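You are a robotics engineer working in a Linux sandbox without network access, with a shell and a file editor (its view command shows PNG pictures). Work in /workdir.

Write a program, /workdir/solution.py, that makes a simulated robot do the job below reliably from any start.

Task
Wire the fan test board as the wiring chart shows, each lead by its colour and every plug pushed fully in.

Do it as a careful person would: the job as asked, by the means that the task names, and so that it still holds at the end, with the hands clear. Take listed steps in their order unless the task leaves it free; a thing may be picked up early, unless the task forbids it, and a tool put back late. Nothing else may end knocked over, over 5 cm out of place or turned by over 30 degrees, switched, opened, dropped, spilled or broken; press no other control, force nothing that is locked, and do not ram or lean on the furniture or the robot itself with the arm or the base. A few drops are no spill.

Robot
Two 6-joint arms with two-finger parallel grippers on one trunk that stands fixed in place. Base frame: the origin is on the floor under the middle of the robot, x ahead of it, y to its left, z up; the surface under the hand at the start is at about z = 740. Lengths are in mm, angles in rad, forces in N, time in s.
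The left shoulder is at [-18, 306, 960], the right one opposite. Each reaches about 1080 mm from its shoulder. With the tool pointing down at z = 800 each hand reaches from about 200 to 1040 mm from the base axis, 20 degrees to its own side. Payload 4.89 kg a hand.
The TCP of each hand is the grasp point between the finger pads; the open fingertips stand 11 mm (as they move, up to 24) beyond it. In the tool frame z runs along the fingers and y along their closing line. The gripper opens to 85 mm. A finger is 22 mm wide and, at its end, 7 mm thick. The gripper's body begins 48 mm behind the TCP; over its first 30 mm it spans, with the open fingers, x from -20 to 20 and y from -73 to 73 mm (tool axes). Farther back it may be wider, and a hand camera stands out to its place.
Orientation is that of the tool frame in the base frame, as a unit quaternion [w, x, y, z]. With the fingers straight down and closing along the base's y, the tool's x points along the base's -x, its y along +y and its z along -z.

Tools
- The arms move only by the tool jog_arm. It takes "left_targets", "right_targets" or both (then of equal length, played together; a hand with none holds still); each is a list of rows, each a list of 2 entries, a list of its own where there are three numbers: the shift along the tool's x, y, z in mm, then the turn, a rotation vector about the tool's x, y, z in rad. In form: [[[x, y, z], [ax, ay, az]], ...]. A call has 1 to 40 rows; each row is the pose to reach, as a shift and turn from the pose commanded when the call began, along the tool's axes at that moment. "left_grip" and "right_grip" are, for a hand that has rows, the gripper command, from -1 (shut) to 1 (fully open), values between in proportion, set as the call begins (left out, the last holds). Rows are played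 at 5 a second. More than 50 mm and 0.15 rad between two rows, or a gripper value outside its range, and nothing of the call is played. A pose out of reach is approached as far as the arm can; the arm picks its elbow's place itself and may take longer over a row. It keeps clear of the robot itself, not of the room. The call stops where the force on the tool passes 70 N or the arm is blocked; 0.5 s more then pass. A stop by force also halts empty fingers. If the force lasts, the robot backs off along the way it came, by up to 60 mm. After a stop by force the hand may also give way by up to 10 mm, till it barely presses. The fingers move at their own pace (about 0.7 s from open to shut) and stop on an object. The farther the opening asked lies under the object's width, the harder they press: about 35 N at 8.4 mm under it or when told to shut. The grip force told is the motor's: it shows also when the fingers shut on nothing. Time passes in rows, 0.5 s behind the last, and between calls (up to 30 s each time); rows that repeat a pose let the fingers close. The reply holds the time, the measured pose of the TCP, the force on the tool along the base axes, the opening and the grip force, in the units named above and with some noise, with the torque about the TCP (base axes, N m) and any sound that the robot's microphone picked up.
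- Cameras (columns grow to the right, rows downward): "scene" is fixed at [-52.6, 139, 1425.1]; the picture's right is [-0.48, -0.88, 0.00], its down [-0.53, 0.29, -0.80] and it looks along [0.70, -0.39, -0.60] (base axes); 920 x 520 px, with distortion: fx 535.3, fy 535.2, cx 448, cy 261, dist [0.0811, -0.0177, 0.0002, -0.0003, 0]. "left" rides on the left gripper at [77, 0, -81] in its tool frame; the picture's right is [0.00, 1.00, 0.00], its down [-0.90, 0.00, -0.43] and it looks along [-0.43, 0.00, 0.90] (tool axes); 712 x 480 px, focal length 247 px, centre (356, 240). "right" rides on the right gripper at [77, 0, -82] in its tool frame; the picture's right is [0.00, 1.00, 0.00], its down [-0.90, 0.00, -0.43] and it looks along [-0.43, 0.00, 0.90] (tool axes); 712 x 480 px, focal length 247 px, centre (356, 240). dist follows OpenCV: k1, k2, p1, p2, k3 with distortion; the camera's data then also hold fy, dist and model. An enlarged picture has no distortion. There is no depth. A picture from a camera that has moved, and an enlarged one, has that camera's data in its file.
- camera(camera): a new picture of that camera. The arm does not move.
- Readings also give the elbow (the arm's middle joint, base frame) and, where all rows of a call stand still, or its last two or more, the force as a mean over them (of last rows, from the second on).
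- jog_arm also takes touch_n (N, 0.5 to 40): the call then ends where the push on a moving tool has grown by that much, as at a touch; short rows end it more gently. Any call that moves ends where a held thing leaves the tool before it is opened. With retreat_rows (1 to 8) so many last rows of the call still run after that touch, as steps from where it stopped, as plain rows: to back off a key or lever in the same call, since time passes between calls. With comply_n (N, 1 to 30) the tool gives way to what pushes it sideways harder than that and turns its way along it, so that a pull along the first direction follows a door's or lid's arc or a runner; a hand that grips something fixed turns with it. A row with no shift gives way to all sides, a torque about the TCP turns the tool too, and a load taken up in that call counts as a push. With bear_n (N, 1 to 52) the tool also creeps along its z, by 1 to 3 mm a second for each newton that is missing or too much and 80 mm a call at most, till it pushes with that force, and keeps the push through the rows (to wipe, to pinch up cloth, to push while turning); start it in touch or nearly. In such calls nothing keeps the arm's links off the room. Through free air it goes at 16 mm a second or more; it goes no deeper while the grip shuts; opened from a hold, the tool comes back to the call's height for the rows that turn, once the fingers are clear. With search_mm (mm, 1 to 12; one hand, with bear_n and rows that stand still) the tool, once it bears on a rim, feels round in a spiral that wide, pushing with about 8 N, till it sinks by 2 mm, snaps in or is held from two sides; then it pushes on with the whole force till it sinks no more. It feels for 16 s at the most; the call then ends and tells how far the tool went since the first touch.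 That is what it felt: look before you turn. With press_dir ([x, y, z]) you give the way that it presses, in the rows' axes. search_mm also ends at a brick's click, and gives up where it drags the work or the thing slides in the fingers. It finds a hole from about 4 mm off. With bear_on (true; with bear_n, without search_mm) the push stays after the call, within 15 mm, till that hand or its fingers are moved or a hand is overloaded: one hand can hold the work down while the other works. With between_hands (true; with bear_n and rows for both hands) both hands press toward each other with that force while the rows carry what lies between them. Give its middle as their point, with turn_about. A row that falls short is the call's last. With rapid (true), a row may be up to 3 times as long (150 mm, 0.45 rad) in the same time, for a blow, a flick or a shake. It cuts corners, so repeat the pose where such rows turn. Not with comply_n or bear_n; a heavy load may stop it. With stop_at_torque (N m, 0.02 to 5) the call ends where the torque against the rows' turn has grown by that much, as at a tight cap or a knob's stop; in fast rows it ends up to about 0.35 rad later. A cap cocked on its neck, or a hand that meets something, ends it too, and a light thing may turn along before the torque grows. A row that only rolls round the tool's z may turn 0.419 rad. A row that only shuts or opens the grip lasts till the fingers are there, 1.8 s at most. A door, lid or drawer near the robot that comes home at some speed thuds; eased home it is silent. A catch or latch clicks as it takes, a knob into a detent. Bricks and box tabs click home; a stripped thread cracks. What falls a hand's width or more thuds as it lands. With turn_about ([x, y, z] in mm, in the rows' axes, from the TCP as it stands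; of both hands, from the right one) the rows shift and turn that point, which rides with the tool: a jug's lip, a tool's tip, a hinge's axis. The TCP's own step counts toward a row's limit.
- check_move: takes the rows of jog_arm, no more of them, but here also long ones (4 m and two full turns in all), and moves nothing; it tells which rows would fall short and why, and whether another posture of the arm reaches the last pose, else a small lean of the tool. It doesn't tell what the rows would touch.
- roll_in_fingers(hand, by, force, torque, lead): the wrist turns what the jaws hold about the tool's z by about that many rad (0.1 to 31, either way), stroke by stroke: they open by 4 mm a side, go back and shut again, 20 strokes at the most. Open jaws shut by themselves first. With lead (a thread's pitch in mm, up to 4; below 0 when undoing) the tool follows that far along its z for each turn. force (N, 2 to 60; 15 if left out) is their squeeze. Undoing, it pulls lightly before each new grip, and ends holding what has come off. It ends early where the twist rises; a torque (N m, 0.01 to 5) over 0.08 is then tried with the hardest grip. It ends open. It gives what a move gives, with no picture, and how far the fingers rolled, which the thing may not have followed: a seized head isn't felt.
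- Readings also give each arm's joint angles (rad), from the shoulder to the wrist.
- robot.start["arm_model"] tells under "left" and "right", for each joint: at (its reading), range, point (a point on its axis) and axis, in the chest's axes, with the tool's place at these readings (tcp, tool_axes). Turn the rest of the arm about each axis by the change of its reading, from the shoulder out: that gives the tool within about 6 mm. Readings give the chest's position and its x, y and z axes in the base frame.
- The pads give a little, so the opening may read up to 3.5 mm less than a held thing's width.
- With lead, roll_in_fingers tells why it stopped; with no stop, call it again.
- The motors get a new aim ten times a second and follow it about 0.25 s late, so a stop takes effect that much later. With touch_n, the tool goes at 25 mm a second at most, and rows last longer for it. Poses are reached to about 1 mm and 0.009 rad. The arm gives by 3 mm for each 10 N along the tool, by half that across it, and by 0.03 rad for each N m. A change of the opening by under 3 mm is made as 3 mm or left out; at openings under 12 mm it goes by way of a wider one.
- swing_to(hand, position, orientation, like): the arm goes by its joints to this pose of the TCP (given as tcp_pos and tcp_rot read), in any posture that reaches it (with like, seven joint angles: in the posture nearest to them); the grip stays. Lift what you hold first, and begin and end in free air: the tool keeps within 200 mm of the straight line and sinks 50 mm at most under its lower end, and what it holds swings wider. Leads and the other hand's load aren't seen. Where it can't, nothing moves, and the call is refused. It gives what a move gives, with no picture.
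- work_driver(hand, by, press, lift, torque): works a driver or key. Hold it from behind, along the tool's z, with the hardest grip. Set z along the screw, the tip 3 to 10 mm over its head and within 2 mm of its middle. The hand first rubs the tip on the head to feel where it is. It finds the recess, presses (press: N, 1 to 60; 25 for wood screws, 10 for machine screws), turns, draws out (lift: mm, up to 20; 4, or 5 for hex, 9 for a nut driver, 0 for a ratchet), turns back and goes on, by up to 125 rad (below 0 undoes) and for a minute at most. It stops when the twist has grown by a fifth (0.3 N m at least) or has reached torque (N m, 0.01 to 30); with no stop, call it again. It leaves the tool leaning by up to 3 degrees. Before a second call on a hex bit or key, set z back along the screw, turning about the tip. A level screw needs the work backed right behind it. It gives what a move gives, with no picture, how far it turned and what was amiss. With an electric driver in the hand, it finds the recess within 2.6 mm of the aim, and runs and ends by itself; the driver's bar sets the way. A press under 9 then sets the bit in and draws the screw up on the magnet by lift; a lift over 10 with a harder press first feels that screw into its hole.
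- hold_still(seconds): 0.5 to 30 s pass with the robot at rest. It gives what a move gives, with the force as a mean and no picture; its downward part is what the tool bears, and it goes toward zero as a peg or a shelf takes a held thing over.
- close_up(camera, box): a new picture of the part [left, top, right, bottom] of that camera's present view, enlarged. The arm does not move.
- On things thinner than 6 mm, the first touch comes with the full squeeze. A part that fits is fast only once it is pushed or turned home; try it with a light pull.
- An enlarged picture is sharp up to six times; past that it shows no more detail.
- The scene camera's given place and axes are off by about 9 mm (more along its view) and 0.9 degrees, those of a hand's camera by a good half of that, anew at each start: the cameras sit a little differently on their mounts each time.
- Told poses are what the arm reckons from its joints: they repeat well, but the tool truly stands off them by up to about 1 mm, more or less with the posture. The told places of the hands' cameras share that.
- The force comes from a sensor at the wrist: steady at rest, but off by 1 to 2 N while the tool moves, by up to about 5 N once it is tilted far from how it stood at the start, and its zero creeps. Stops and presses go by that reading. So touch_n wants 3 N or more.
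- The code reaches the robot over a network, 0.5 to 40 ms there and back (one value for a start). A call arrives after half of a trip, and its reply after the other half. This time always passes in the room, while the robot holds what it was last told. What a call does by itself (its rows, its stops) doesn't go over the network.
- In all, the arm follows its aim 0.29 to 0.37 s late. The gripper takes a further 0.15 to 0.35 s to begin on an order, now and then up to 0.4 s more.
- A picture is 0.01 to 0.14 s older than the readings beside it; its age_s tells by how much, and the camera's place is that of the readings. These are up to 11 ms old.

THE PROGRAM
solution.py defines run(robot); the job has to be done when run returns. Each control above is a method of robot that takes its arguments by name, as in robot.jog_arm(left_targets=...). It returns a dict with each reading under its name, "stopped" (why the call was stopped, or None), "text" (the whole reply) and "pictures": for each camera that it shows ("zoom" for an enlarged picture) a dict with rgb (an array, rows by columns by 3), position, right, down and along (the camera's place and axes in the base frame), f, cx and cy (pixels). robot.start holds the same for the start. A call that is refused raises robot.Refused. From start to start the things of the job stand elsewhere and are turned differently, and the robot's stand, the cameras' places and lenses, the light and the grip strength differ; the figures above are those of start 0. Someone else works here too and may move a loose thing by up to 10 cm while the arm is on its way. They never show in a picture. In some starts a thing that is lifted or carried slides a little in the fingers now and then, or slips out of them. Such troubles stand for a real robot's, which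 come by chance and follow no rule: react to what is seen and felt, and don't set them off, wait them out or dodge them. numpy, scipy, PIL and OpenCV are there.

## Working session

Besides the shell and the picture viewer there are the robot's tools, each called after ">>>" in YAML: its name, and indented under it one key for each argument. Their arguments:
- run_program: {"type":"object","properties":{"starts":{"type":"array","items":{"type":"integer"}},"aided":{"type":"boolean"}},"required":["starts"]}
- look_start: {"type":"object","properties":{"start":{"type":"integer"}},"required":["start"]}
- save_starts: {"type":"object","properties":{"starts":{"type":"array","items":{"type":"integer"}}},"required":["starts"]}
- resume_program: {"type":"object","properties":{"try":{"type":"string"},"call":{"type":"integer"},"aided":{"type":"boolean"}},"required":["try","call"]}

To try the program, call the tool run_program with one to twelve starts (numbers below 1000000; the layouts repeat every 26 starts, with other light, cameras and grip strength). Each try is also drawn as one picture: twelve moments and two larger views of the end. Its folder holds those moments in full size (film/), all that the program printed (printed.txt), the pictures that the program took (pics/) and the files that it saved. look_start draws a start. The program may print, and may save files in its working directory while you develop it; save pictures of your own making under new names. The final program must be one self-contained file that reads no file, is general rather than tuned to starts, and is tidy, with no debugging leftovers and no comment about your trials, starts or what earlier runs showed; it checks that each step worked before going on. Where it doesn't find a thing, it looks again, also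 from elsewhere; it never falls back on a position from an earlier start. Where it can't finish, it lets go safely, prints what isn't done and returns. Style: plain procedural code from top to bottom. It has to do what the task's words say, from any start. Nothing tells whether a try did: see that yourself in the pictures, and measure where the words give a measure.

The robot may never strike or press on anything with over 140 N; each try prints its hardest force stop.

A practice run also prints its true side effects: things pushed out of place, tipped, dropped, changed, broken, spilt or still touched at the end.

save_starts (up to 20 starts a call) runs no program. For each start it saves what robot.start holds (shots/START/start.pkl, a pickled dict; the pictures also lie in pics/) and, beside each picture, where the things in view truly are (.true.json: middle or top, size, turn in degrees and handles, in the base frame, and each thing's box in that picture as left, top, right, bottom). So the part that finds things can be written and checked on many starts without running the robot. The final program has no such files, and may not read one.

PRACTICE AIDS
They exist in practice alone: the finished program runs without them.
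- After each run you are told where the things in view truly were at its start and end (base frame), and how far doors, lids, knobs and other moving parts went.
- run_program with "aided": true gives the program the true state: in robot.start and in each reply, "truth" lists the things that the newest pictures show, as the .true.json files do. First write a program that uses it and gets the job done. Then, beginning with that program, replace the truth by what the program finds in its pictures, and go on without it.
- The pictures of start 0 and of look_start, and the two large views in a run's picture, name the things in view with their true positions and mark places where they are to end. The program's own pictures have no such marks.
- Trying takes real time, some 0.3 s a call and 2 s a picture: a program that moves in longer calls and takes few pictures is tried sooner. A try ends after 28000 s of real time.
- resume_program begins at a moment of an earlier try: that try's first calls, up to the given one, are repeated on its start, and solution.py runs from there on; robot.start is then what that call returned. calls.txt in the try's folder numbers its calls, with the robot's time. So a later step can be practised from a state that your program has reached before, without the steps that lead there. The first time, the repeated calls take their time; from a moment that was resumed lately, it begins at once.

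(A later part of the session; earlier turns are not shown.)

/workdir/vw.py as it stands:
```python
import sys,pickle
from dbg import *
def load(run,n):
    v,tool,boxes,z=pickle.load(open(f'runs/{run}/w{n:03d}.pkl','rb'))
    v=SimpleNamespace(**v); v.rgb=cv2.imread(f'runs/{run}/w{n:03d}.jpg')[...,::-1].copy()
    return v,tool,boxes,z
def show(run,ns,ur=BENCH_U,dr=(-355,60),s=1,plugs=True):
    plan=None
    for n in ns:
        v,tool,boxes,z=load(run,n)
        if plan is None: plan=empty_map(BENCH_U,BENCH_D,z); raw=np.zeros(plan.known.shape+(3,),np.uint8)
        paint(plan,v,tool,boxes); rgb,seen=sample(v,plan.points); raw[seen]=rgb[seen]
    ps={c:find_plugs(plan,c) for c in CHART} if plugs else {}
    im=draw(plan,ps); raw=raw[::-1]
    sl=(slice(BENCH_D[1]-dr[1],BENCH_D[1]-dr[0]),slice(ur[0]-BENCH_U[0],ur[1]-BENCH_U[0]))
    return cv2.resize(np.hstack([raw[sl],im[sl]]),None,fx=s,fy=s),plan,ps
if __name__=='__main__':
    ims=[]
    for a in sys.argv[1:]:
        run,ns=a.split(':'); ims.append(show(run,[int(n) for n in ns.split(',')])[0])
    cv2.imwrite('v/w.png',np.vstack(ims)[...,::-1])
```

```bash
cd /workdir && cat src/e_act.py
```

```text
# ---------------------------------------------------------------- taking hold

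def hand_at(corner, rotation, height):
    """The pose that has the fingers' lowest corner over this place, at this height."""
    lowest = [np.copysign(FINGER_HALF_WIDTH, -rotation[2, 0]), 0, FINGER_REACH]
    return frame(np.array([*corner, height]) - rotation @ lowest, rotation)


def footprint(pose, opening):
    """Places on the bench that the open fingers come down on, or have between them."""
    half = opening / 2 + FINGER_THICKNESS + 1
    x, y = np.meshgrid(np.arange(-13, 14.0), np.arange(-half, half + 0.1))
    end = apply(pose, np.stack([x, y, np.full_like(x, FINGER_REACH)], -1))
    return (end - pose[:3, 2] * np.maximum(8 - end[..., 2:], 0) / -pose[2, 2])[..., :2]


def backed_off(pose, by):
    return shifted(pose, -by * pose[:3, 2])


def above(pose):
    """Where the hand begins to come down to a pose by the bench."""
    return shifted(backed_off(pose, 60), [0, 0, 25])


def come_down(job, pose, opening, landing=None):
    """Lower the open fingers to a pose by the bench, or to a landing from which they slide on to it.

    Returns whether nothing was in their way.
    """
    first = pose if landing is None else landing
    if not travel(job, above(first), backed_off(first, 35), opening=opening):
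        return False
    short = 0
    if not move(job, first, step=5, touch_n=3.5):
        here = tool_pose(job)
        move(job, shifted(here, [0, 0, 1]))
        short = here[2, 3] - first[2, 3] + 1
    if short > 5.5:
        return False
    return np.allclose(first, pose) or move(job, shifted(pose, [0, 0, short]), step=5, touch_n=14)


def shut(job):
    """Shut the fingers. Returns the width of what they hold."""
    move(job, opening=0, settle=3)
    return opening_of(job)


def let_go(job, opening=20):
    """Open the fingers a little and draw the hand back along them."""
    move(job, opening=opening, settle=2)
    move(job, backed_off(tool_pose(job), 60), step=25)


def set_down(job, level):
    """Lower the hand to this level, or till something touches, and leave what it holds there."""
    here = tool_pose(job)
    move(job, shifted(here, [0, 0, level - here[2, 3]]), step=5, touch_n=4)
    let_go(job)


# ---------------------------------------------------------------- plugging in

def plug_grip(at, heading, hold, back=13.5, opening=PLUG_WIDTH):
    """The hand on a lying plug, held in the attitude that it would have on one that points at the board."""
    height = 1 + abs(hold[2, 1]) * (opening / 2 + FINGER_THICKNESS)
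    return hand_at(at - back * forward(heading)[:2], turn("z", heading) @ hold, height)


def tip_in_tool(grip, at, heading):
    """Where the pin's tip is in the tool's frame once the fingers have centred and squared the plug."""
    lean = np.arcsin(abs(grip[2, 1]))
    tip = [*(at + PIN_TIP * forward(heading)[:2]), (np.cos(lean) + np.sin(lean)) * PLUG_WIDTH / 2]
    return apply(np.linalg.inv(grip), tip) * [1, 0, 1]


def pin_at(place, tip, rotation):
    """The pose in this attitude that has the held plug's tip at this place."""
    return frame(place - rotation @ tip, rotation)


def carry_poses(grip, tip, socket, rotation, withdrawal):
    """The hand's way from the grip, up and over the seated plugs, to just before the socket."""
    u = SOCKETS[socket]
    free = shifted(grip, withdrawal)
    start = apply(free, tip)
    lifted = shifted(free, [0, 0, CARRY_Z - start[2]])
    places = [[u + np.clip(start[0] - u, -40, 40), -40, CARRY_Z],
              [u, -PIN_GAP - 2, CARRY_Z - 8], [u, -PIN_GAP, SOCKET_Z]]
    return [free, lifted, shifted(lifted, [0, min(-75 - free[1, 3], 0), 0]),
            *(pin_at(place, tip, rotation) for place in places)]


def approaches(job, colour, plug):
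    """Ways to get the fingers round this plug without catching anything else, the best first.

    Where a cord crosses the plug, they land behind it and push the cord ahead as they slide up.
    The plug is then withdrawn from under whatever hangs over it, before it is lifted.
    """
    plan = job.bench
    along, aside = np.meshgrid(np.arange(-65, PIN_TIP + 3), np.arange(-20, 21.0), indexing="ij")
    offsets = np.stack([aside, along], -1) @ turn("z", plug.heading)[:2, :2].T
    places, aside = plug.at + offsets, np.abs(aside)
    beside = (outside_plug(offsets, plug.heading, plug.slant) > 2.5) & (aside > 6)
    pin = (along > BODY_HALF) & (aside < 4)
    others = read_map(plan, clutter_map(plan, colour, plug), places) * ~pin
    own = read_map(plan, plan.masks[colour], places) * beside
    bodies = read_map(plan, cv2.morphologyEx(any_lead(plan), cv2.MORPH_OPEN, np.ones((7, 7))), places)
    across = others * (aside < 5) + own * (aside < 11)
    level = np.dstack([places, np.full_like(along, SOCKET_Z)])[:, 14:-14]
    roofed = along[((across + others * (aside < 7)).sum(1) > 2.5)
                   | (clearance(level, 0, in_the_way(job)) < 3), 0]

    def under_hand(back, opening):
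        return (np.abs(along + back - 9) < 14) & (aside < opening / 2 + FINGER_THICKNESS + 1)

    found = []
    for back, opening, slide in product((13.5, 17, 11, 9), (24, 18), (0, 14, 26, 38)):
        grip, landing = under_hand(back, opening), under_hand(back + slide, opening)
        if (across[landing].sum() < 15 and (bodies * beside)[grip | landing].sum() < 15
                and (not slide or across[grip].sum() > 5)):
            brushed = (np.maximum(own, others) * np.where(aside < opening / 2 + 4, 1, 0.3))[landing].sum()
            cost = (min(brushed / 20, np.sqrt(brushed / 20)) + abs(back - 13.5) / 20
                    + 0.2 * (opening < 24) + 0.6 * bool(slide) + slide / 100)
            first = roofed[roofed > 5 - back - slide].min(initial=PIN_TIP + 5)
            found.append((cost, back, opening, slide, max(PIN_TIP + 5 - first, slide and slide + 15)))
    return sorted(found)


def grip_options(job, colour, plug, socket):
    """Ways to take this plug to this socket."""
    options = []
    for (trouble, back, opening, slide, withdraw), tilt, lean, flip in product(
            approaches(job, colour, plug)[:3], TILTS, LEANS, FLIPS):
        upright = attitude(0, tilt, flip)
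        grip = plug_grip(plug.at, plug.heading, turn("y", lean) @ upright, back)
        landing = plug_grip(plug.at, plug.heading, turn("y", lean) @ upright, back + slide, opening)
        tip = tip_in_tool(grip, plug.at, plug.heading)
        withdrawal = [0, 0, 4 if withdraw else 18] - withdraw * forward(plug.heading)
        for roll in ROLLS:
            rotation = turn("y", roll) @ upright
            way = carry_poses(grip, tip, socket, rotation, withdrawal)
            poses = [above(landing), grip, *way[1:], shifted(way[-1], [0, PIN_GAP + PIN_LENGTH, 0])]
            options.append(option(
                trouble + abs(tilt - TILTS[0]) + abs(roll) + 2.5 * abs(lean) + 0.1 * flip, poses,
                plug=plug, socket=socket, trouble=trouble, landing=landing, grip=grip,
                opening=opening, withdrawal=withdrawal, upright=upright, rotation=rotation))
    return options


def press(job, by):
    """Aim this much farther into the board. Returns how far the hand really went."""
    before = tool_pose(job)[1, 3]
    move(job, shifted(np.linalg.inv(job.arm.board) @ job.arm.aim, [0, by, 0]), step=4, settle=1)
    return tool_pose(job)[1, 3] - before


def ease_off(job):
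    move(job, tool_pose(job))


def press_till_snap(job, mouth):
    """Push the held plug on, step by step. Returns whether it snapped home.

    A plug that jams askew, once the hand has passed the level at which its pin enters the
    socket's mouth, is let go for a moment, so that the socket can straighten it.
    """
    limits = [24, 32, PUSH_LIMIT]
    for _ in range(20):
        if job.snapped or opening_of(job) < 6:
            break
        if -tool_force(job)[1] > limits[0]:
            limits.pop(0)
            depth = tool_pose(job)[1, 3] - mouth
            if not limits or depth > PIN_LENGTH + 3:
                break
            if depth > 4.5:
                ease_off(job)
                move(job, opening=16, settle=2)
                move(job, shifted(tool_pose(job), [0, min(6.5 - depth, 0), 0]))
                shut(job)
        press(job, 4)
    ease_off(job)
    return job.snapped


def level_plug(job, start, touch):
    """Turn the hand about the socket's mouth, if the plug that has found it hangs nose down.

    A raised cord makes a plug lie on its pin's tip. Held like that, it meets the board too
    low and sticks as soon as it enters. Returns how far the turn took the hand toward the board.
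    """
    here = tool_pose(job)
    rise = here[2, 3] - start[2, 3]
    if job.snapped or rise < 2.5 or here[1, 3] - touch[1, 3] > 6:
        return 0
    mouth = frame([0, 0, SOCKET_Z], turn("x", min(rise / PIN_LENGTH, 0.3)))
    move(job, mouth @ shifted(here, [0, 0, -SOCKET_Z]), step=2, settle=1)
    return tool_pose(job)[1, 3] - here[1, 3] + 4


def push_home(job):
    """Bring the held plug into the socket before it, feeling for the hole if it meets the rim.

    How far a seated plug drew the hand aside refines the board's place.
    """
    job.snapped = False
    start = tool_pose(job)
    mouth = start[1, 3] + PIN_GAP
    move(job, shifted(start, [0, PIN_GAP + PIN_LENGTH + 4, 0]), step=3, touch_n=4)
    if not job.snapped and press(job, 8) < 2.5 and tool_pose(job)[1, 3] < mouth + 7:
        ease_off(job)
        touch = tool_pose(job)
        move(job, settle=9, bear_n=12, search_mm=6, press_dir=touch[1, :3].tolist())
        job.arm.aim = measured_pose(job.reading, job.arm.name)
        if "sank" not in job.reading["text"] and not job.snapped:
            return False
        mouth += level_plug(job, start, touch)
    if press_till_snap(job, mouth):
        drawn = np.clip(tool_pose(job)[0, 3] - start[0, 3], -2, 2)
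        job.arm.board = job.arm.board @ board_frame(drawn / 2, 0, 0, 0)
    return job.snapped


def lay_aside(job, colour, choice, tip):
    """Lay the held plug down where it is easy to pick up again."""
    here = tool_pose(job)
    pin = apply(here, tip)
    raised = shifted(here, [0, min(-40 - pin[1], 0), CARRY_Z - pin[2]])
    options = []
    for cost, spot, heading in spots_for(job, colour, choice.plug, SLEEVE_END):
        place = np.array([*spot, PLUG_WIDTH / 2 + 1]) + PIN_TIP * forward(heading)
        laid = pin_at(place, tip, turn("z", heading) @ choice.upright)
        options.append(option(cost, [raised, shifted(laid, [0, 0, CARRY_Z - 7]), laid]))
    laying = confirmed(job, options)
    *way, laid = laying.poses if laying else (raised, shifted(choice.grip, [0, 0, CARRY_Z]), choice.grip)
    move(job, *way, step=10, touch_n=PULL_LIMIT)
    set_down(job, laid[2, 3])


def plug_in(job, colour, choice):
    """Pick a plug up and push it into its socket, or else lay it aside. Returns whether it was picked up.

    A plug that would tow its lead's other end far along the row is only laid aside, which
    opens the loop, so that the other end can be seated first.
    """
    reached = come_down(job, choice.grip, choice.opening, choice.landing)
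    if not reached or abs(shut(job) - PLUG_WIDTH) > 1.5:
        job.failed.append(choice.grip)
        let_go(job, choice.opening)
        return False
    grip = tool_pose(job)
    tip = tip_in_tool(grip, choice.plug.at, choice.plug.heading)
    way = carry_poses(grip, tip, choice.socket, choice.rotation, choice.withdrawal)
    towing = any(abs(other.at[0] - SOCKETS[choice.socket]) > CORD_LENGTH - 20
                 and np.linalg.norm(other.at - choice.plug.at) < 90
                 for other in other_plugs(job, colour, choice.plug))
    if move(job, *way[:2 if towing else None], step=10, touch_n=PULL_LIMIT) and not towing:
        if push_home(job):
            job.seated.add(choice.socket)
        else:
            move(job, way[-1], step=5)
    if choice.socket in job.seated or opening_of(job) < 2:
        let_go(job)
    else:
        lay_aside(job, colour, choice, tip)
    return True


def seat_options(socket, out):
    """Ways to take hold of a plug that stands so far out of this socket, and to push it home."""
    options = []
    for tilt, flip, roll in product(TILTS, FLIPS, ROLLS):
        hold = attitude(0, tilt, flip)
        tip = tip_in_tool(plug_grip(np.zeros(2), 0, hold), np.zeros(2), 0)
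        home = pin_at([SOCKETS[socket], PIN_LENGTH, SOCKET_Z], tip, turn("y", roll) @ hold)
        grip = shifted(home, [0, -out, 0])
        options.append(option(abs(tilt - TILTS[0]) + abs(roll) + 0.1 * flip, [above(grip), grip, home]))
    return options


def press_again(job, socket, out):
    """Take hold of a plug that stands out of its socket and push it home."""
    choice = confirmed(job, seat_options(socket, out))
    if choice is None:
        return False
    job.snapped = False
    if come_down(job, choice.poses[1], 20) and abs(shut(job) - PLUG_WIDTH) < 5:
        press_till_snap(job, choice.poses[2][1, 3] - PIN_LENGTH)
    let_go(job)
    return job.snapped


# ---------------------------------------------------------------- laying a lead out anew

def heading_of(way):
    return np.arctan2(-way[..., 0], way[..., 1])


def seats_of(job, colour):
    """Where this lead's cord leaves its seated plugs, seen from above."""
    return [np.array([SOCKETS[socket], SLEEVE_END - BODY_HALF])
            for socket in CHART[colour] if socket in job.seated]


def other_plugs(job, colour, plug):
    return [other for other in job.bench.plugs[colour] if np.linalg.norm(other.at - plug.at) > 6]


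def loose_cords(job, colour):
    """Stretches of a lead's cord, as places, headings and lengths from a loose plug's sleeve.

    There is one for each loose plug. If these show little of the cord, it is followed from its
    seated end too, and failing that from its far bend.
    """
    def toward_plug(start, heading, length):
        trace = trace_cord(plan, colour, start, heading)
        return [(at, way + np.pi, length - 5 * k) for k, (at, way) in enumerate(trace)
                if 40 < length - 5 * k < 240][::-1]

    plan, seats = job.bench, seats_of(job, colour)
    cords = [[(*point, 5 * k + 5) for k, point in enumerate(cord_of(plan, colour, plug))]
             for plug in plan.plugs[colour]]
    if seats and sum(map(len, cords)) < 36:
        start = seats[0] - [0, 10] - 46 * slant_at(plan, seats[0] - [0, 30])
        cords.append(max((toward_plug(start + [du, 0], 0.0, CORD_LENGTH) for du in (0, -6, 6)), key=len))
    showing = np.argwhere(cv2.blur(plan.masks[colour], (9, 9)) > 0.35)
    if len(showing) and sum(map(len, cords)) < 14:
        bend = plan.corner + showing[0, ::-1]
        if seats:
            away = bend - seats[0]
            cords.append(toward_plug(bend, np.copysign(1.6, away[0]), CORD_LENGTH - 1.1 * np.hypot(*away)))
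        else:
            cords += [toward_plug(bend, way, CORD_LENGTH / 2) for way in (-1.6, 1.6)]
    return cords


def pin_pinches(job, colour, plug):
    """Ways to pinch a plug by its pin, where a finger fits even beside a plug that lies close."""
    plan = job.bench
    clutter = np.maximum(clutter_map(plan, colour, plug), plan.masks[colour])
    stroke(plan, clutter, [plug.at, along_plug(plug, PIN_TIP)], 0, 9)
    options = []
    for tilt, flip in product((0.05, 0.3), FLIPS):
        ahead = BODY_HALF + 3 + PLUG_WIDTH * tilt
        at = along_plug(plug, ahead)
        pose = hand_at(at, attitude(plug.heading, tilt, flip), 0.5)
        caught = read_map(plan, clutter, footprint(pose, 12)).sum()
        options.append(option(1.5 + caught / 15 + tilt, [above(pose), pose], at=at, plug=plug,
                              length=SLEEVE_END - ahead, opening=12, heading=plug.heading))
    return options


def pinch_options(job, colour):
    """Ways to pinch a pin, or one strand of the cord: the closer behind a loose plug the better."""
    plan = job.bench
    others = clutter_map(plan, colour)
    cords = loose_cords(job, colour)
    twins = cords[1::-1] if len(plan.plugs[colour]) == 2 else []
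    options = [pinch for plug in plan.plugs[colour] for pinch in pin_pinches(job, colour, plug)]
    for cord, twin, plug in zip_longest(cords, twins, plan.plugs[colour]):
        for k in range(2, len(cord), 2):
            at, heading, length = cord[k]
            if at[1] < BENCH_D[0] + 10 or length > CORD_LENGTH * 0.6:
                break
            stretch = [point[0] for point in cord[max(k - 7, 0):k + 8]]
            clutter = np.maximum(others, stroke(plan, plan.masks[colour].copy(), stretch, 0, 11))
            if twin:
                stroke(plan, clutter, [point[0] for point in twin[:66 - k]], 1, 2)
            chord = cord[0][0] - at + 20 * forward(cord[0][1])[:2]
            at = at - 4 * slant_at(plan, at)
            for skew, tilt in product((0, 0.6, -0.6), (0.1, 0.4, -0.4, 0.7, -0.7, 0.95, -0.95)):
                corner = at - np.sign(tilt) * (2 + 8 * (abs(tilt) < 0.2)) * forward(heading + skew)[:2]
                poses = [hand_at(corner, attitude(heading + skew, tilt, flip), -1.0) for flip in FLIPS]
                opening = 24 if skew else 18
                caught = read_map(plan, clutter, footprint(poses[0], opening)).sum()
                cost = caught / 15 + length / 100 + 0.6 * abs(tilt) + abs(skew)
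                options += [option(cost, [above(pose), pose], at=at, plug=plug, length=length,
                                   opening=opening, heading=heading_of(chord)) for pose in poses]
    return options


def room_map(job, colour):
    """How far each place of the bench lies from the other leads, and from this one's hanging end."""
    plan = job.bench
    free = ((clutter_map(plan, colour) < 0.5) & plan.known).astype(np.uint8)
    for seat in seats_of(job, colour):
        stroke(plan, free, [seat, seat - [0, 150]], 0, 4)
    return cv2.distanceTransform(free, cv2.DIST_L2, 3)


def spot_costs(job, colour, room, tracks):
    """How ill it suits a plug to come along these tracks and lie at their ends."""
    u, d = tracks[:, -1].T
    gaps = read_map(job.bench, room, tracks)
    grazing = (np.maximum(1 - gaps[:, 1:] / 14, 0) * np.linalg.norm(np.diff(tracks, axis=1), axis=2)).sum(1)
    middle = np.mean(span(colour))
    costs = (np.maximum(32 - gaps[:, -1], 0) / 6 + np.maximum(70 - gaps[:, -1], 0) / 100 + grazing / 25
             + np.maximum(np.abs(d + 165) - 75, 0) / 25 + np.abs(u - middle) / 500
             + np.maximum(np.abs(u - middle) - np.ptp(span(colour)) / 2 - 160, 0) / 70)
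    for seat in seats_of(job, colour):
        costs += np.maximum(80 - (u - seat[0]) * np.sign(middle - seat[0]), 0) / 80
    return costs


def reach_costs(job, spots, headings):
    """How awkward it would be to pick plugs up that lie like this."""
    grips = [plug_grip(spot, heading, attitude(0, TILTS[0], flip))
             for spot, heading in zip(spots, headings) for flip in FLIPS]
    return np.minimum(strain(job.arm, grips, in_the_way(job))[0].reshape(-1, 2).min(1), 3)


def trail(plug, length, start, ends):
    """A plug's track and last heading, as its cord is drawn from one place to each of the ends.

    While the cord lies in a loop, the plug starts off backward along it.
    """
    apart = np.linalg.norm(plug.at - start)
    length = max(1.05 * apart, 0.75 * length)
    pull = np.linalg.norm(ends - plug.at, axis=1, keepdims=True) - length
    backward = -np.clip(0.4 * pull, 0, length - apart) * forward(plug.heading)[:2]
    track = [plug.at + part * backward for part in (0, 0.5, 1)]
    for part in np.linspace(0.05, 1, 20):
        hand = start + part * (ends - start)
        gap = track[-1] - hand
        track.append(hand + gap * length / np.maximum(np.linalg.norm(gap, axis=1, keepdims=True), length))
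    return np.stack(track, 1), np.where(pull[:, 0] > 10, heading_of(gap), plug.heading)


def overhang(places, others, length):
    """The cost of how near to the bench's edge so much cord would bulge between two places."""
    slack = np.sqrt(np.maximum((length + 30) ** 2 - ((places - others) ** 2).sum(-1), 0))
    return np.maximum(INNER_D - (places[..., 1] + others[..., 1] - slack) / 2, 0) / 30


def within_cord(job, colour, ends, length):
    """Which of these places a point of the cord can be taken to, this far behind a loose plug."""
    allowed = ((ends >= [BENCH_U[0] + 30, INNER_D]) & (ends < [BENCH_U[1] - 30, -75])).all(1)
    for seat in seats_of(job, colour):
        allowed &= np.linalg.norm(ends - seat, axis=1) < CORD_LENGTH - max(length, 0) - 45
    return allowed


def dragging_options(job, colour, pinch):
    """Ways to draw a lead over the bench by its cord, with its loose plugs trailing."""
    ends = np.array(list(product(range(-150, 651, 20), range(INNER_D, -119, 15))), float)
    ends = ends[np.linalg.norm(ends - pinch.at, axis=1) > 30]
    ends = ends[within_cord(job, colour, ends, pinch.length)]
    if pinch.length < 0 or not len(ends):
        return []
    near = pinch.plug or SimpleNamespace(at=pinch.at + (pinch.length + 15) * forward(pinch.heading)[:2],
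                                         heading=pinch.heading)
    plugs = [near, *other_plugs(job, colour, near), near][:len(open_sockets(job, colour))]
    room = room_map(job, colour)
    trails = [trail(plug, length, pinch.at, ends)
              for plug, length in zip(plugs, (pinch.length, CORD_LENGTH - pinch.length))]
    costs = 0.7 + np.linalg.norm(ends - pinch.at, axis=1) / 250
    spins = 0
    for plug, (track, headings) in zip(plugs, trails):
        idle = np.linalg.norm(track[:, -1] - plug.at, axis=1) < 20
        costs += spot_costs(job, colour, room, track) + 2 * idle / len(plugs)
        spins = spins + ~idle * wrap(headings - heading_of(plug.at - pinch.at)) / len(plugs)
    if len(plugs) == 2:
        first, second = (track[:, -1] for track, _ in trails)
        costs += (np.maximum(32 - np.linalg.norm(first - second, axis=1), 0) / 3
                  + overhang(ends, second, CORD_LENGTH - pinch.length))
    best = np.argsort(costs)[:150]
    costs[best] += np.mean([reach_costs(job, track[best, -1], ways[best]) for track, ways in trails], 0)
    options = []
    for k, part in product(sorted(best, key=costs.__getitem__)[:50], (1, 0.5, 0)):
        spin = turn("z", part * spins[k])
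        drawn = frame([*ends[k], 0] - spin @ [*pinch.at, 0], spin) @ pinch.poses[1]
        lift = [0, 0, min(10 + pinch.length / 4, 40)]
        options.append(option(
            pinch.cost + costs[k] + 0.3 * (1 - part) * abs(spins[k]),
            [*pinch.poses, shifted(pinch.poses[1], lift), shifted(drawn, lift), shifted(drawn, [0, 0, 8])],
            opening=pinch.opening))
    return options


def spots_for(job, colour, plug, length):
    """Where a plug may be laid that is held this far behind its sleeve, and which way pointing.

    The best come first, with their costs: they open the cord's loop and leave it on the bench.
    """
    others = other_plugs(job, colour, plug)
    seats = [SimpleNamespace(at=seat, heading=0.0) for seat in seats_of(job, colour)]
    anchor = [*seats, *others, plug][0]
    u, d, skews = (grid.ravel() for grid in np.meshgrid(
        np.arange(-100, 621, 20.0), np.arange(-270, -89, 20.0), [0, 0.5, -0.5, 1, -1]))
    spots = np.stack([u, d], 1)
    headings = heading_of(spots - anchor.at + 170 * forward(anchor.heading)[:2]) + skews
    ways = np.stack([-np.sin(headings), np.cos(headings)], 1)
    reach = length - SLEEVE_END
    ends = spots - reach * ways
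    room = room_map(job, colour)
    tracks = spots[:, None] - ways[:, None] * np.linspace(reach + 80, 0, 16)[:, None]
    costs = (spot_costs(job, colour, room, tracks) + 0.4 * np.abs(skews)
             + np.linalg.norm(spots - plug.at, axis=1) / 400 + 0.1 * np.abs(wrap(headings - plug.heading)))
    trails = [trail(other, CORD_LENGTH - length, plug.at, ends) for other in others]
    if not seats:
        rest = trails[0][0][:, -1] if trails else plug.at
        side = np.sign(plug.at[0] - anchor.at[0]) or np.sign(u - anchor.at[0])
        costs += (np.maximum(80 - side * (u - anchor.at[0]), 0) / 20 + overhang(spots, rest, CORD_LENGTH)
                  + sum(spot_costs(job, colour, room, track) for track, _ in trails))
    allowed = within_cord(job, colour, ends, length)
    best = [k for k in np.argsort(costs) if allowed[k]][:400]
    if not best:
        return []
    for track, facing in [(tracks, headings), *trails]:
        costs[best] += reach_costs(job, track[best, -1], facing[best])
    return [(costs[k], spots[k], headings[k]) for k in sorted(best, key=costs.__getitem__)[:40]]


def laying_options(job, colour, pinch):
    """Ways to lift a plug that is held by its pin, or by the cord close behind it, and to lay it elsewhere."""
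    if pinch.plug is None or pinch.length > 70:
        return []
    reach = pinch.length - SLEEVE_END
    lift = np.array([0, 0, max(reach, 30) + 45])
    grip = pinch.poses[1]
    options = []
    for cost, spot, heading in spots_for(job, colour, pinch.plug, pinch.length):
        way = forward(heading)
        spin = turn("z", heading - pinch.heading)
        laid = frame([*spot, 0] - reach * way - spin @ [*pinch.at, 0], spin) @ grip
        poses = [*pinch.poses, shifted(grip, lift), shifted(laid, max(reach - 20, 15) * way + lift),
                 shifted(laid, 15 * way + [0, 0, 12]), shifted(laid, [0, 0, 8])]
        options.append(option(pinch.cost + cost, poses, opening=pinch.opening))
    return options


def spread_out(pinches):
    """The best few pinches that differ in their place or in the hand's attitude."""
    kept = []
    for pinch in pinches:
        if len(kept) < 6 and all(np.abs((pinch.poses[0] - other.poses[0])[:3] / [1, 1, 1, 30]).max() > 1
                                 for other in kept):
            kept.append(pinch)
    return kept


def lay_out(job, colour):
    """Move a lead by its cord or a pin, so that a loose plug comes to lie clear of the others and in reach."""
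    pinches = feasible(job, pinch_options(job, colour))
    if not pinches:
        return
    places = np.array([pinches[0].at, *(plug.at for plug in job.bench.plugs[colour])])
    look_closer(job, (places.min(0) + places.max(0)) / 2, np.ptp(places, axis=0).max() / 2 + 50)
    options = []
    for pinch in spread_out(feasible(job, pinch_options(job, colour)) or pinches):
        options += laying_options(job, colour, pinch) + dragging_options(job, colour, pinch)
    choice = confirmed(job, options)
    if choice is None:
        return
    _, grip, *way = choice.poses
    width = shut(job) if come_down(job, grip, choice.opening) else np.inf
    if not 0.3 < width < 5.5:
        job.failed += [grip] * 2
    if width < 5.5:
        move(job, *way, step=10, touch_n=PULL_LIMIT)
        set_down(job, grip[2, 3] + 5)
    else:
        let_go(job)
```

```bash
cd /workdir && sed -n 10,30p runs/039_start75/log.txt | cut -c1-330; sed -n 50,66p runs/039_start75/calls.txt; grep -h "70 N (the" runs/0[12]*/log.txt | cut -c1-150 | head -20; grep -c "" runs/0[12]*/log.txt | wc -l
```

```text
  61.9   push True h 1 8.4/5 9.9/13 11.0/19 15.4/20 delta [0.2, 15.4, 0.6] F [0.0, -20.0, 0.0]
  64.5  SEATED SUPPLY L
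  66.5 survey c33 w5
  66.5 SEAT brown ['(71 -110 h13 s0.74)']
  74.0  closer [77.0, -134.0] w 6
  74.0  plug_in (72 -109 h13 s0.82) SWITCH IN tilt 0.35 roll -0.00  op 24 cost 2.55
  82.9    mv ok {'touch_n': 3.5} at [74.3, -120.6, 27.1] to [74.4, -120.1, 27.1] F [0.5, 1.5, -0.6] op 22.8 
  84.9    mv ok {'opening': 0} at [73.9, -120.9, 29.9] to  F [-0.3, -0.4, 3.6] op 13.6 
  86.3    mv STOP {'opening': 24} at [74.2, -121.5, 33.1] to  F [0.7, 1.0, 0.5] op 24.5 stops so far: 1, the hardest at 70 N | stopped in row 1 (right hand): the force on the tool passed its limit at 70 N (the readings are from after the stop); the commanded pose is now the measured one
  87.5  FAILED SWITCH IN
  90.5 survey c46 w8
  90.5 SEAT brown ['(95 -43 h13 s0.83)']
  97.2  closer [101.0, -67.0] w 9
  97.2  plug_in (96 -42 h13 s0.92) SWITCH IN tilt 0.35 roll -0.00  op 24 cost 1.29
 105.2    mv ok {'touch_n': 3.5} at [98.6, -48.3, 27.2] to [97.8, -48.4, 27.1] F [0.5, 1.4, -0.9] op 24.8 stops so far: 1, the hardest at 70 N
 111.3    mv ok {'opening': 0} at [98.6, -48.3, 27.2] to  F [0.6, 1.7, -1.0] op 15.3 stops so far: 1, the hardest at 70 N
 114.1  FAILED SWITCH IN
 117.2 survey c60 w11
 117.2 LAY brown ['(95 -42 h12 s0.81)']
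 124.0  closer [144.0, -124.0] w 12
 124.0   lay drag [132.0, -175.0] to [50.0, -229.0] cost 11.46
50 90.5 s close_up
51 91.3 s close_up
52 94.9 s check_move
53 97.2 s jog_arm
54 97.2 s close_up
55 100.5 s check_move
56 103.2 s jog_arm
57 105.2 s jog_arm
58 111.3 s jog_arm
59 112.9 s jog_arm
60 114.1 s jog_arm
61 114.2 s check_move
62 115.0 s jog_arm
63 117.2 s jog_arm
64 117.2 s close_up
65 118.0 s close_up
66 122.2 s check_move
 749.8    mv r STOP {'opening': 22} at [302.5, -144.9, 260.4] to [227.8, -197.8, 168.4] F [-1.1, 1.0, -0.5] op 22.7 stops so far: 1, the hardest at 70
92
```

```bash
cd /workdir && python raw.py 2 3 -20 220 -260 -10 039_start75:6,9 2>&1 | tail -3; cat raw.py | head -20
```

```text
from vw import *
# raw.py cols scale u0 u1 d0 d1 RUN:n,m ...
cols=int(sys.argv[1]); s=float(sys.argv[2]); u0,u1,d0,d1=map(int,sys.argv[3:7]); ims=[]
for a in sys.argv[7:]:
    run,ns=a.split(':'); plan=empty_map((u0,u1),(d0,d1),6); raw=np.zeros(plan.known.shape+(3,),np.uint8)
    for n in ns.split(','):
        v,tool,boxes,z=load(run,int(n)); rgb,seen=sample(v,plan.points); raw[seen]=rgb[seen]
    raw=cv2.resize(np.ascontiguousarray(raw[::-1]),None,fx=s,fy=s,interpolation=cv2.INTER_AREA)
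    cv2.putText(raw,a[4:],(4,14),0,.45,(255,0,255),1); ims.append(np.pad(raw,((1,1),(1,1),(0,0))))
while len(ims)%cols: ims.append(ims[0]*0)
cv2.imwrite('v/w.png',np.vstack([np.hstack(ims[i:i+cols]) for i in range(0,len(ims),cols)])[...,::-1])
```

View /workdir/v/w.png

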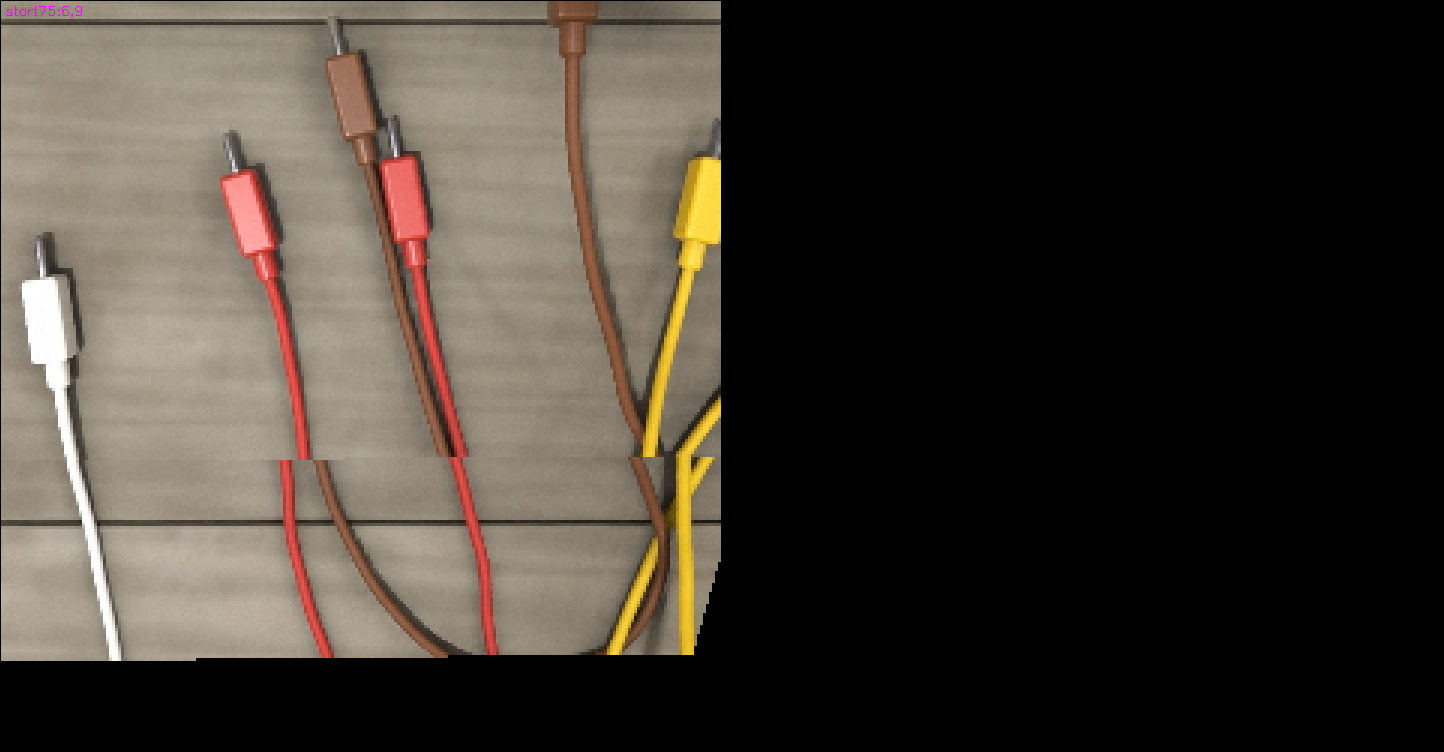

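```bash
cd /workdir && python raw.py 2 3 -20 220 -230 -10 039_start75:6 039_start75:9; grep -h -A1 "'opening': 0} at" runs/0{22,24,27,39}*/log.txt | grep "'opening': 0" | python -c "
import sys,re,numpy as np
r=[]
for l in sys.stdin:
    m=re.search(r'at \[(.*?)\].*F \[(.*?)\] op ([\d.]+)',l); p=eval(m[1]); F=eval(m[2]); r.append((*p,F[2],float(m[3])))
r=np.array(r); b=r[(r[:,2]<45)]
print(len(b)); print(b[(b[:,4]>12.6)]); print(b[b[:,3]>2.5])"
```

```text
792
[[-3.730e+01 -8.950e+01  3.090e+01  1.800e+00  1.280e+01]
 [-4.900e+00 -1.179e+02  3.060e+01  2.800e+00  1.280e+01]
 [ 6.160e+01 -1.729e+02  3.000e+01  3.500e+00  1.280e+01]
 [-4.770e+01 -1.401e+02  2.960e+01  1.500e+00  1.290e+01]
 [ 5.290e+01 -4.360e+01  3.010e+01  2.400e+00  1.280e+01]
 [-3.110e+01 -5.870e+01  2.950e+01  1.900e+00  1.280e+01]
 [ 5.300e+01 -1.206e+02  3.050e+01  3.100e+00  1.290e+01]
 [ 2.589e+02 -8.440e+01  3.150e+01  1.000e-01  1.280e+01]
 [ 6.270e+01 -1.711e+02  3.010e+01  1.500e+00  1.270e+01]
 [-2.240e+01 -9.960e+01  3.030e+01  3.700e+00  1.270e+01]
 [ 6.030e+02 -4.000e-01  3.030e+01  1.300e+00  1.280e+01]
 [ 3.160e+01 -8.070e+01  2.720e+01 -4.000e-01  1.630e+01]
 [ 6.000e+01 -1.177e+02  2.710e+01 -2.000e-01  1.660e+01]
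 [ 6.100e+01 -1.094e+02  2.910e+01  0.000e+00  1.660e+01]
 [ 5.787e+02  1.490e+01  2.980e+01  3.400e+00  1.280e+01]
 [-2.430e+01 -1.707e+02  3.000e+01  1.700e+00  1.280e+01]
 [ 7.390e+01 -1.209e+02  2.990e+01  3.600e+00  1.360e+01]
 [ 9.860e+01 -4.830e+01  2.720e+01 -1.000e+00  1.530e+01]]
[[ -24.4 -140.2   31.     2.9   12.5]
 [  60.1  -66.    27.2    3.1   12. ]
 [ -58.7 -165.6   30.9    3.1   12.3]
 [  -4.9 -117.9   30.6    2.8   12.8]
 [  61.6 -172.9   30.     3.5   12.8]
 [ 369.5  -33.1   31.8    6.3   12.5]
 [ 631.9  -83.4   28.1    3.1   12. ]
 [ 603.4    1.7   30.3    3.3   12. ]
 [ -28.7 -315.6   25.5    2.6    2.3]
 [ 353.6 -219.5   24.6    3.7    3.2]
 [   8.7 -236.6   25.2    3.9    2.3]
 [ -23.  -172.5   29.9    3.2   12.5]
 [ 486.2  -36.4   30.8    4.4   12.2]
 [ -90.6   16.6   31.5    4.    12.2]
 [ 252.8  -39.1   27.3    2.7   12. ]
 [ -34.6 -110.1   30.3    3.6   12.4]
 [ -78.1  -26.5   27.9    3.9   12.1]
 [  10.3  -76.1   27.7    3.3   12.1]
 [  53.  -120.6   30.5    3.1   12.9]
 [ 220.1 -179.9   25.5    2.7    2.8]
 [ 303.4 -131.2   25.5    2.8    2.4]
 [ 155.5 -136.3   28.2    3.    11.9]
 [  35.6  -88.2   30.3    3.7   12. ]
 [ 588.    27.7   30.3    3.    12. ]
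 [ 484.   -39.8   30.     4.    12.6]
 [  -6.3 -118.2   30.9    3.4   12. ]
 [ -55.    -9.8   31.5    2.7   12.4]
 [  57.4 -133.4   31.     3.4   12.1]
 [ 365.7  -32.1   30.4    4.    11.8]
 [ -22.4  -99.6   30.3    3.7   12.7]
 [ -49.1 -139.4   29.5    2.7   12.4]
 [  73.6  -51.    30.6    2.6   12.6]
 [   6.3 -158.5   27.     2.6   12.1]
 [ -20.4 -100.7   30.2    2.6   12.5]
 [ 578.7   14.9   29.8    3.4   12.8]
 [   7.9 -236.8   25.2    2.6    2.7]
 [  73.9 -120.9   29.9    3.6   13.6]
 [ 114.5  -60.7   29.3    4.8   12. ]
 [ -23.8 -140.5   31.     4.9   12.3]
 [ 482.   -35.    30.8    2.9   12. ]
 [ 576.3 -141.    27.1    3.1   12. ]
 [ -89.1   16.2   30.3    2.7   12. ]]
```

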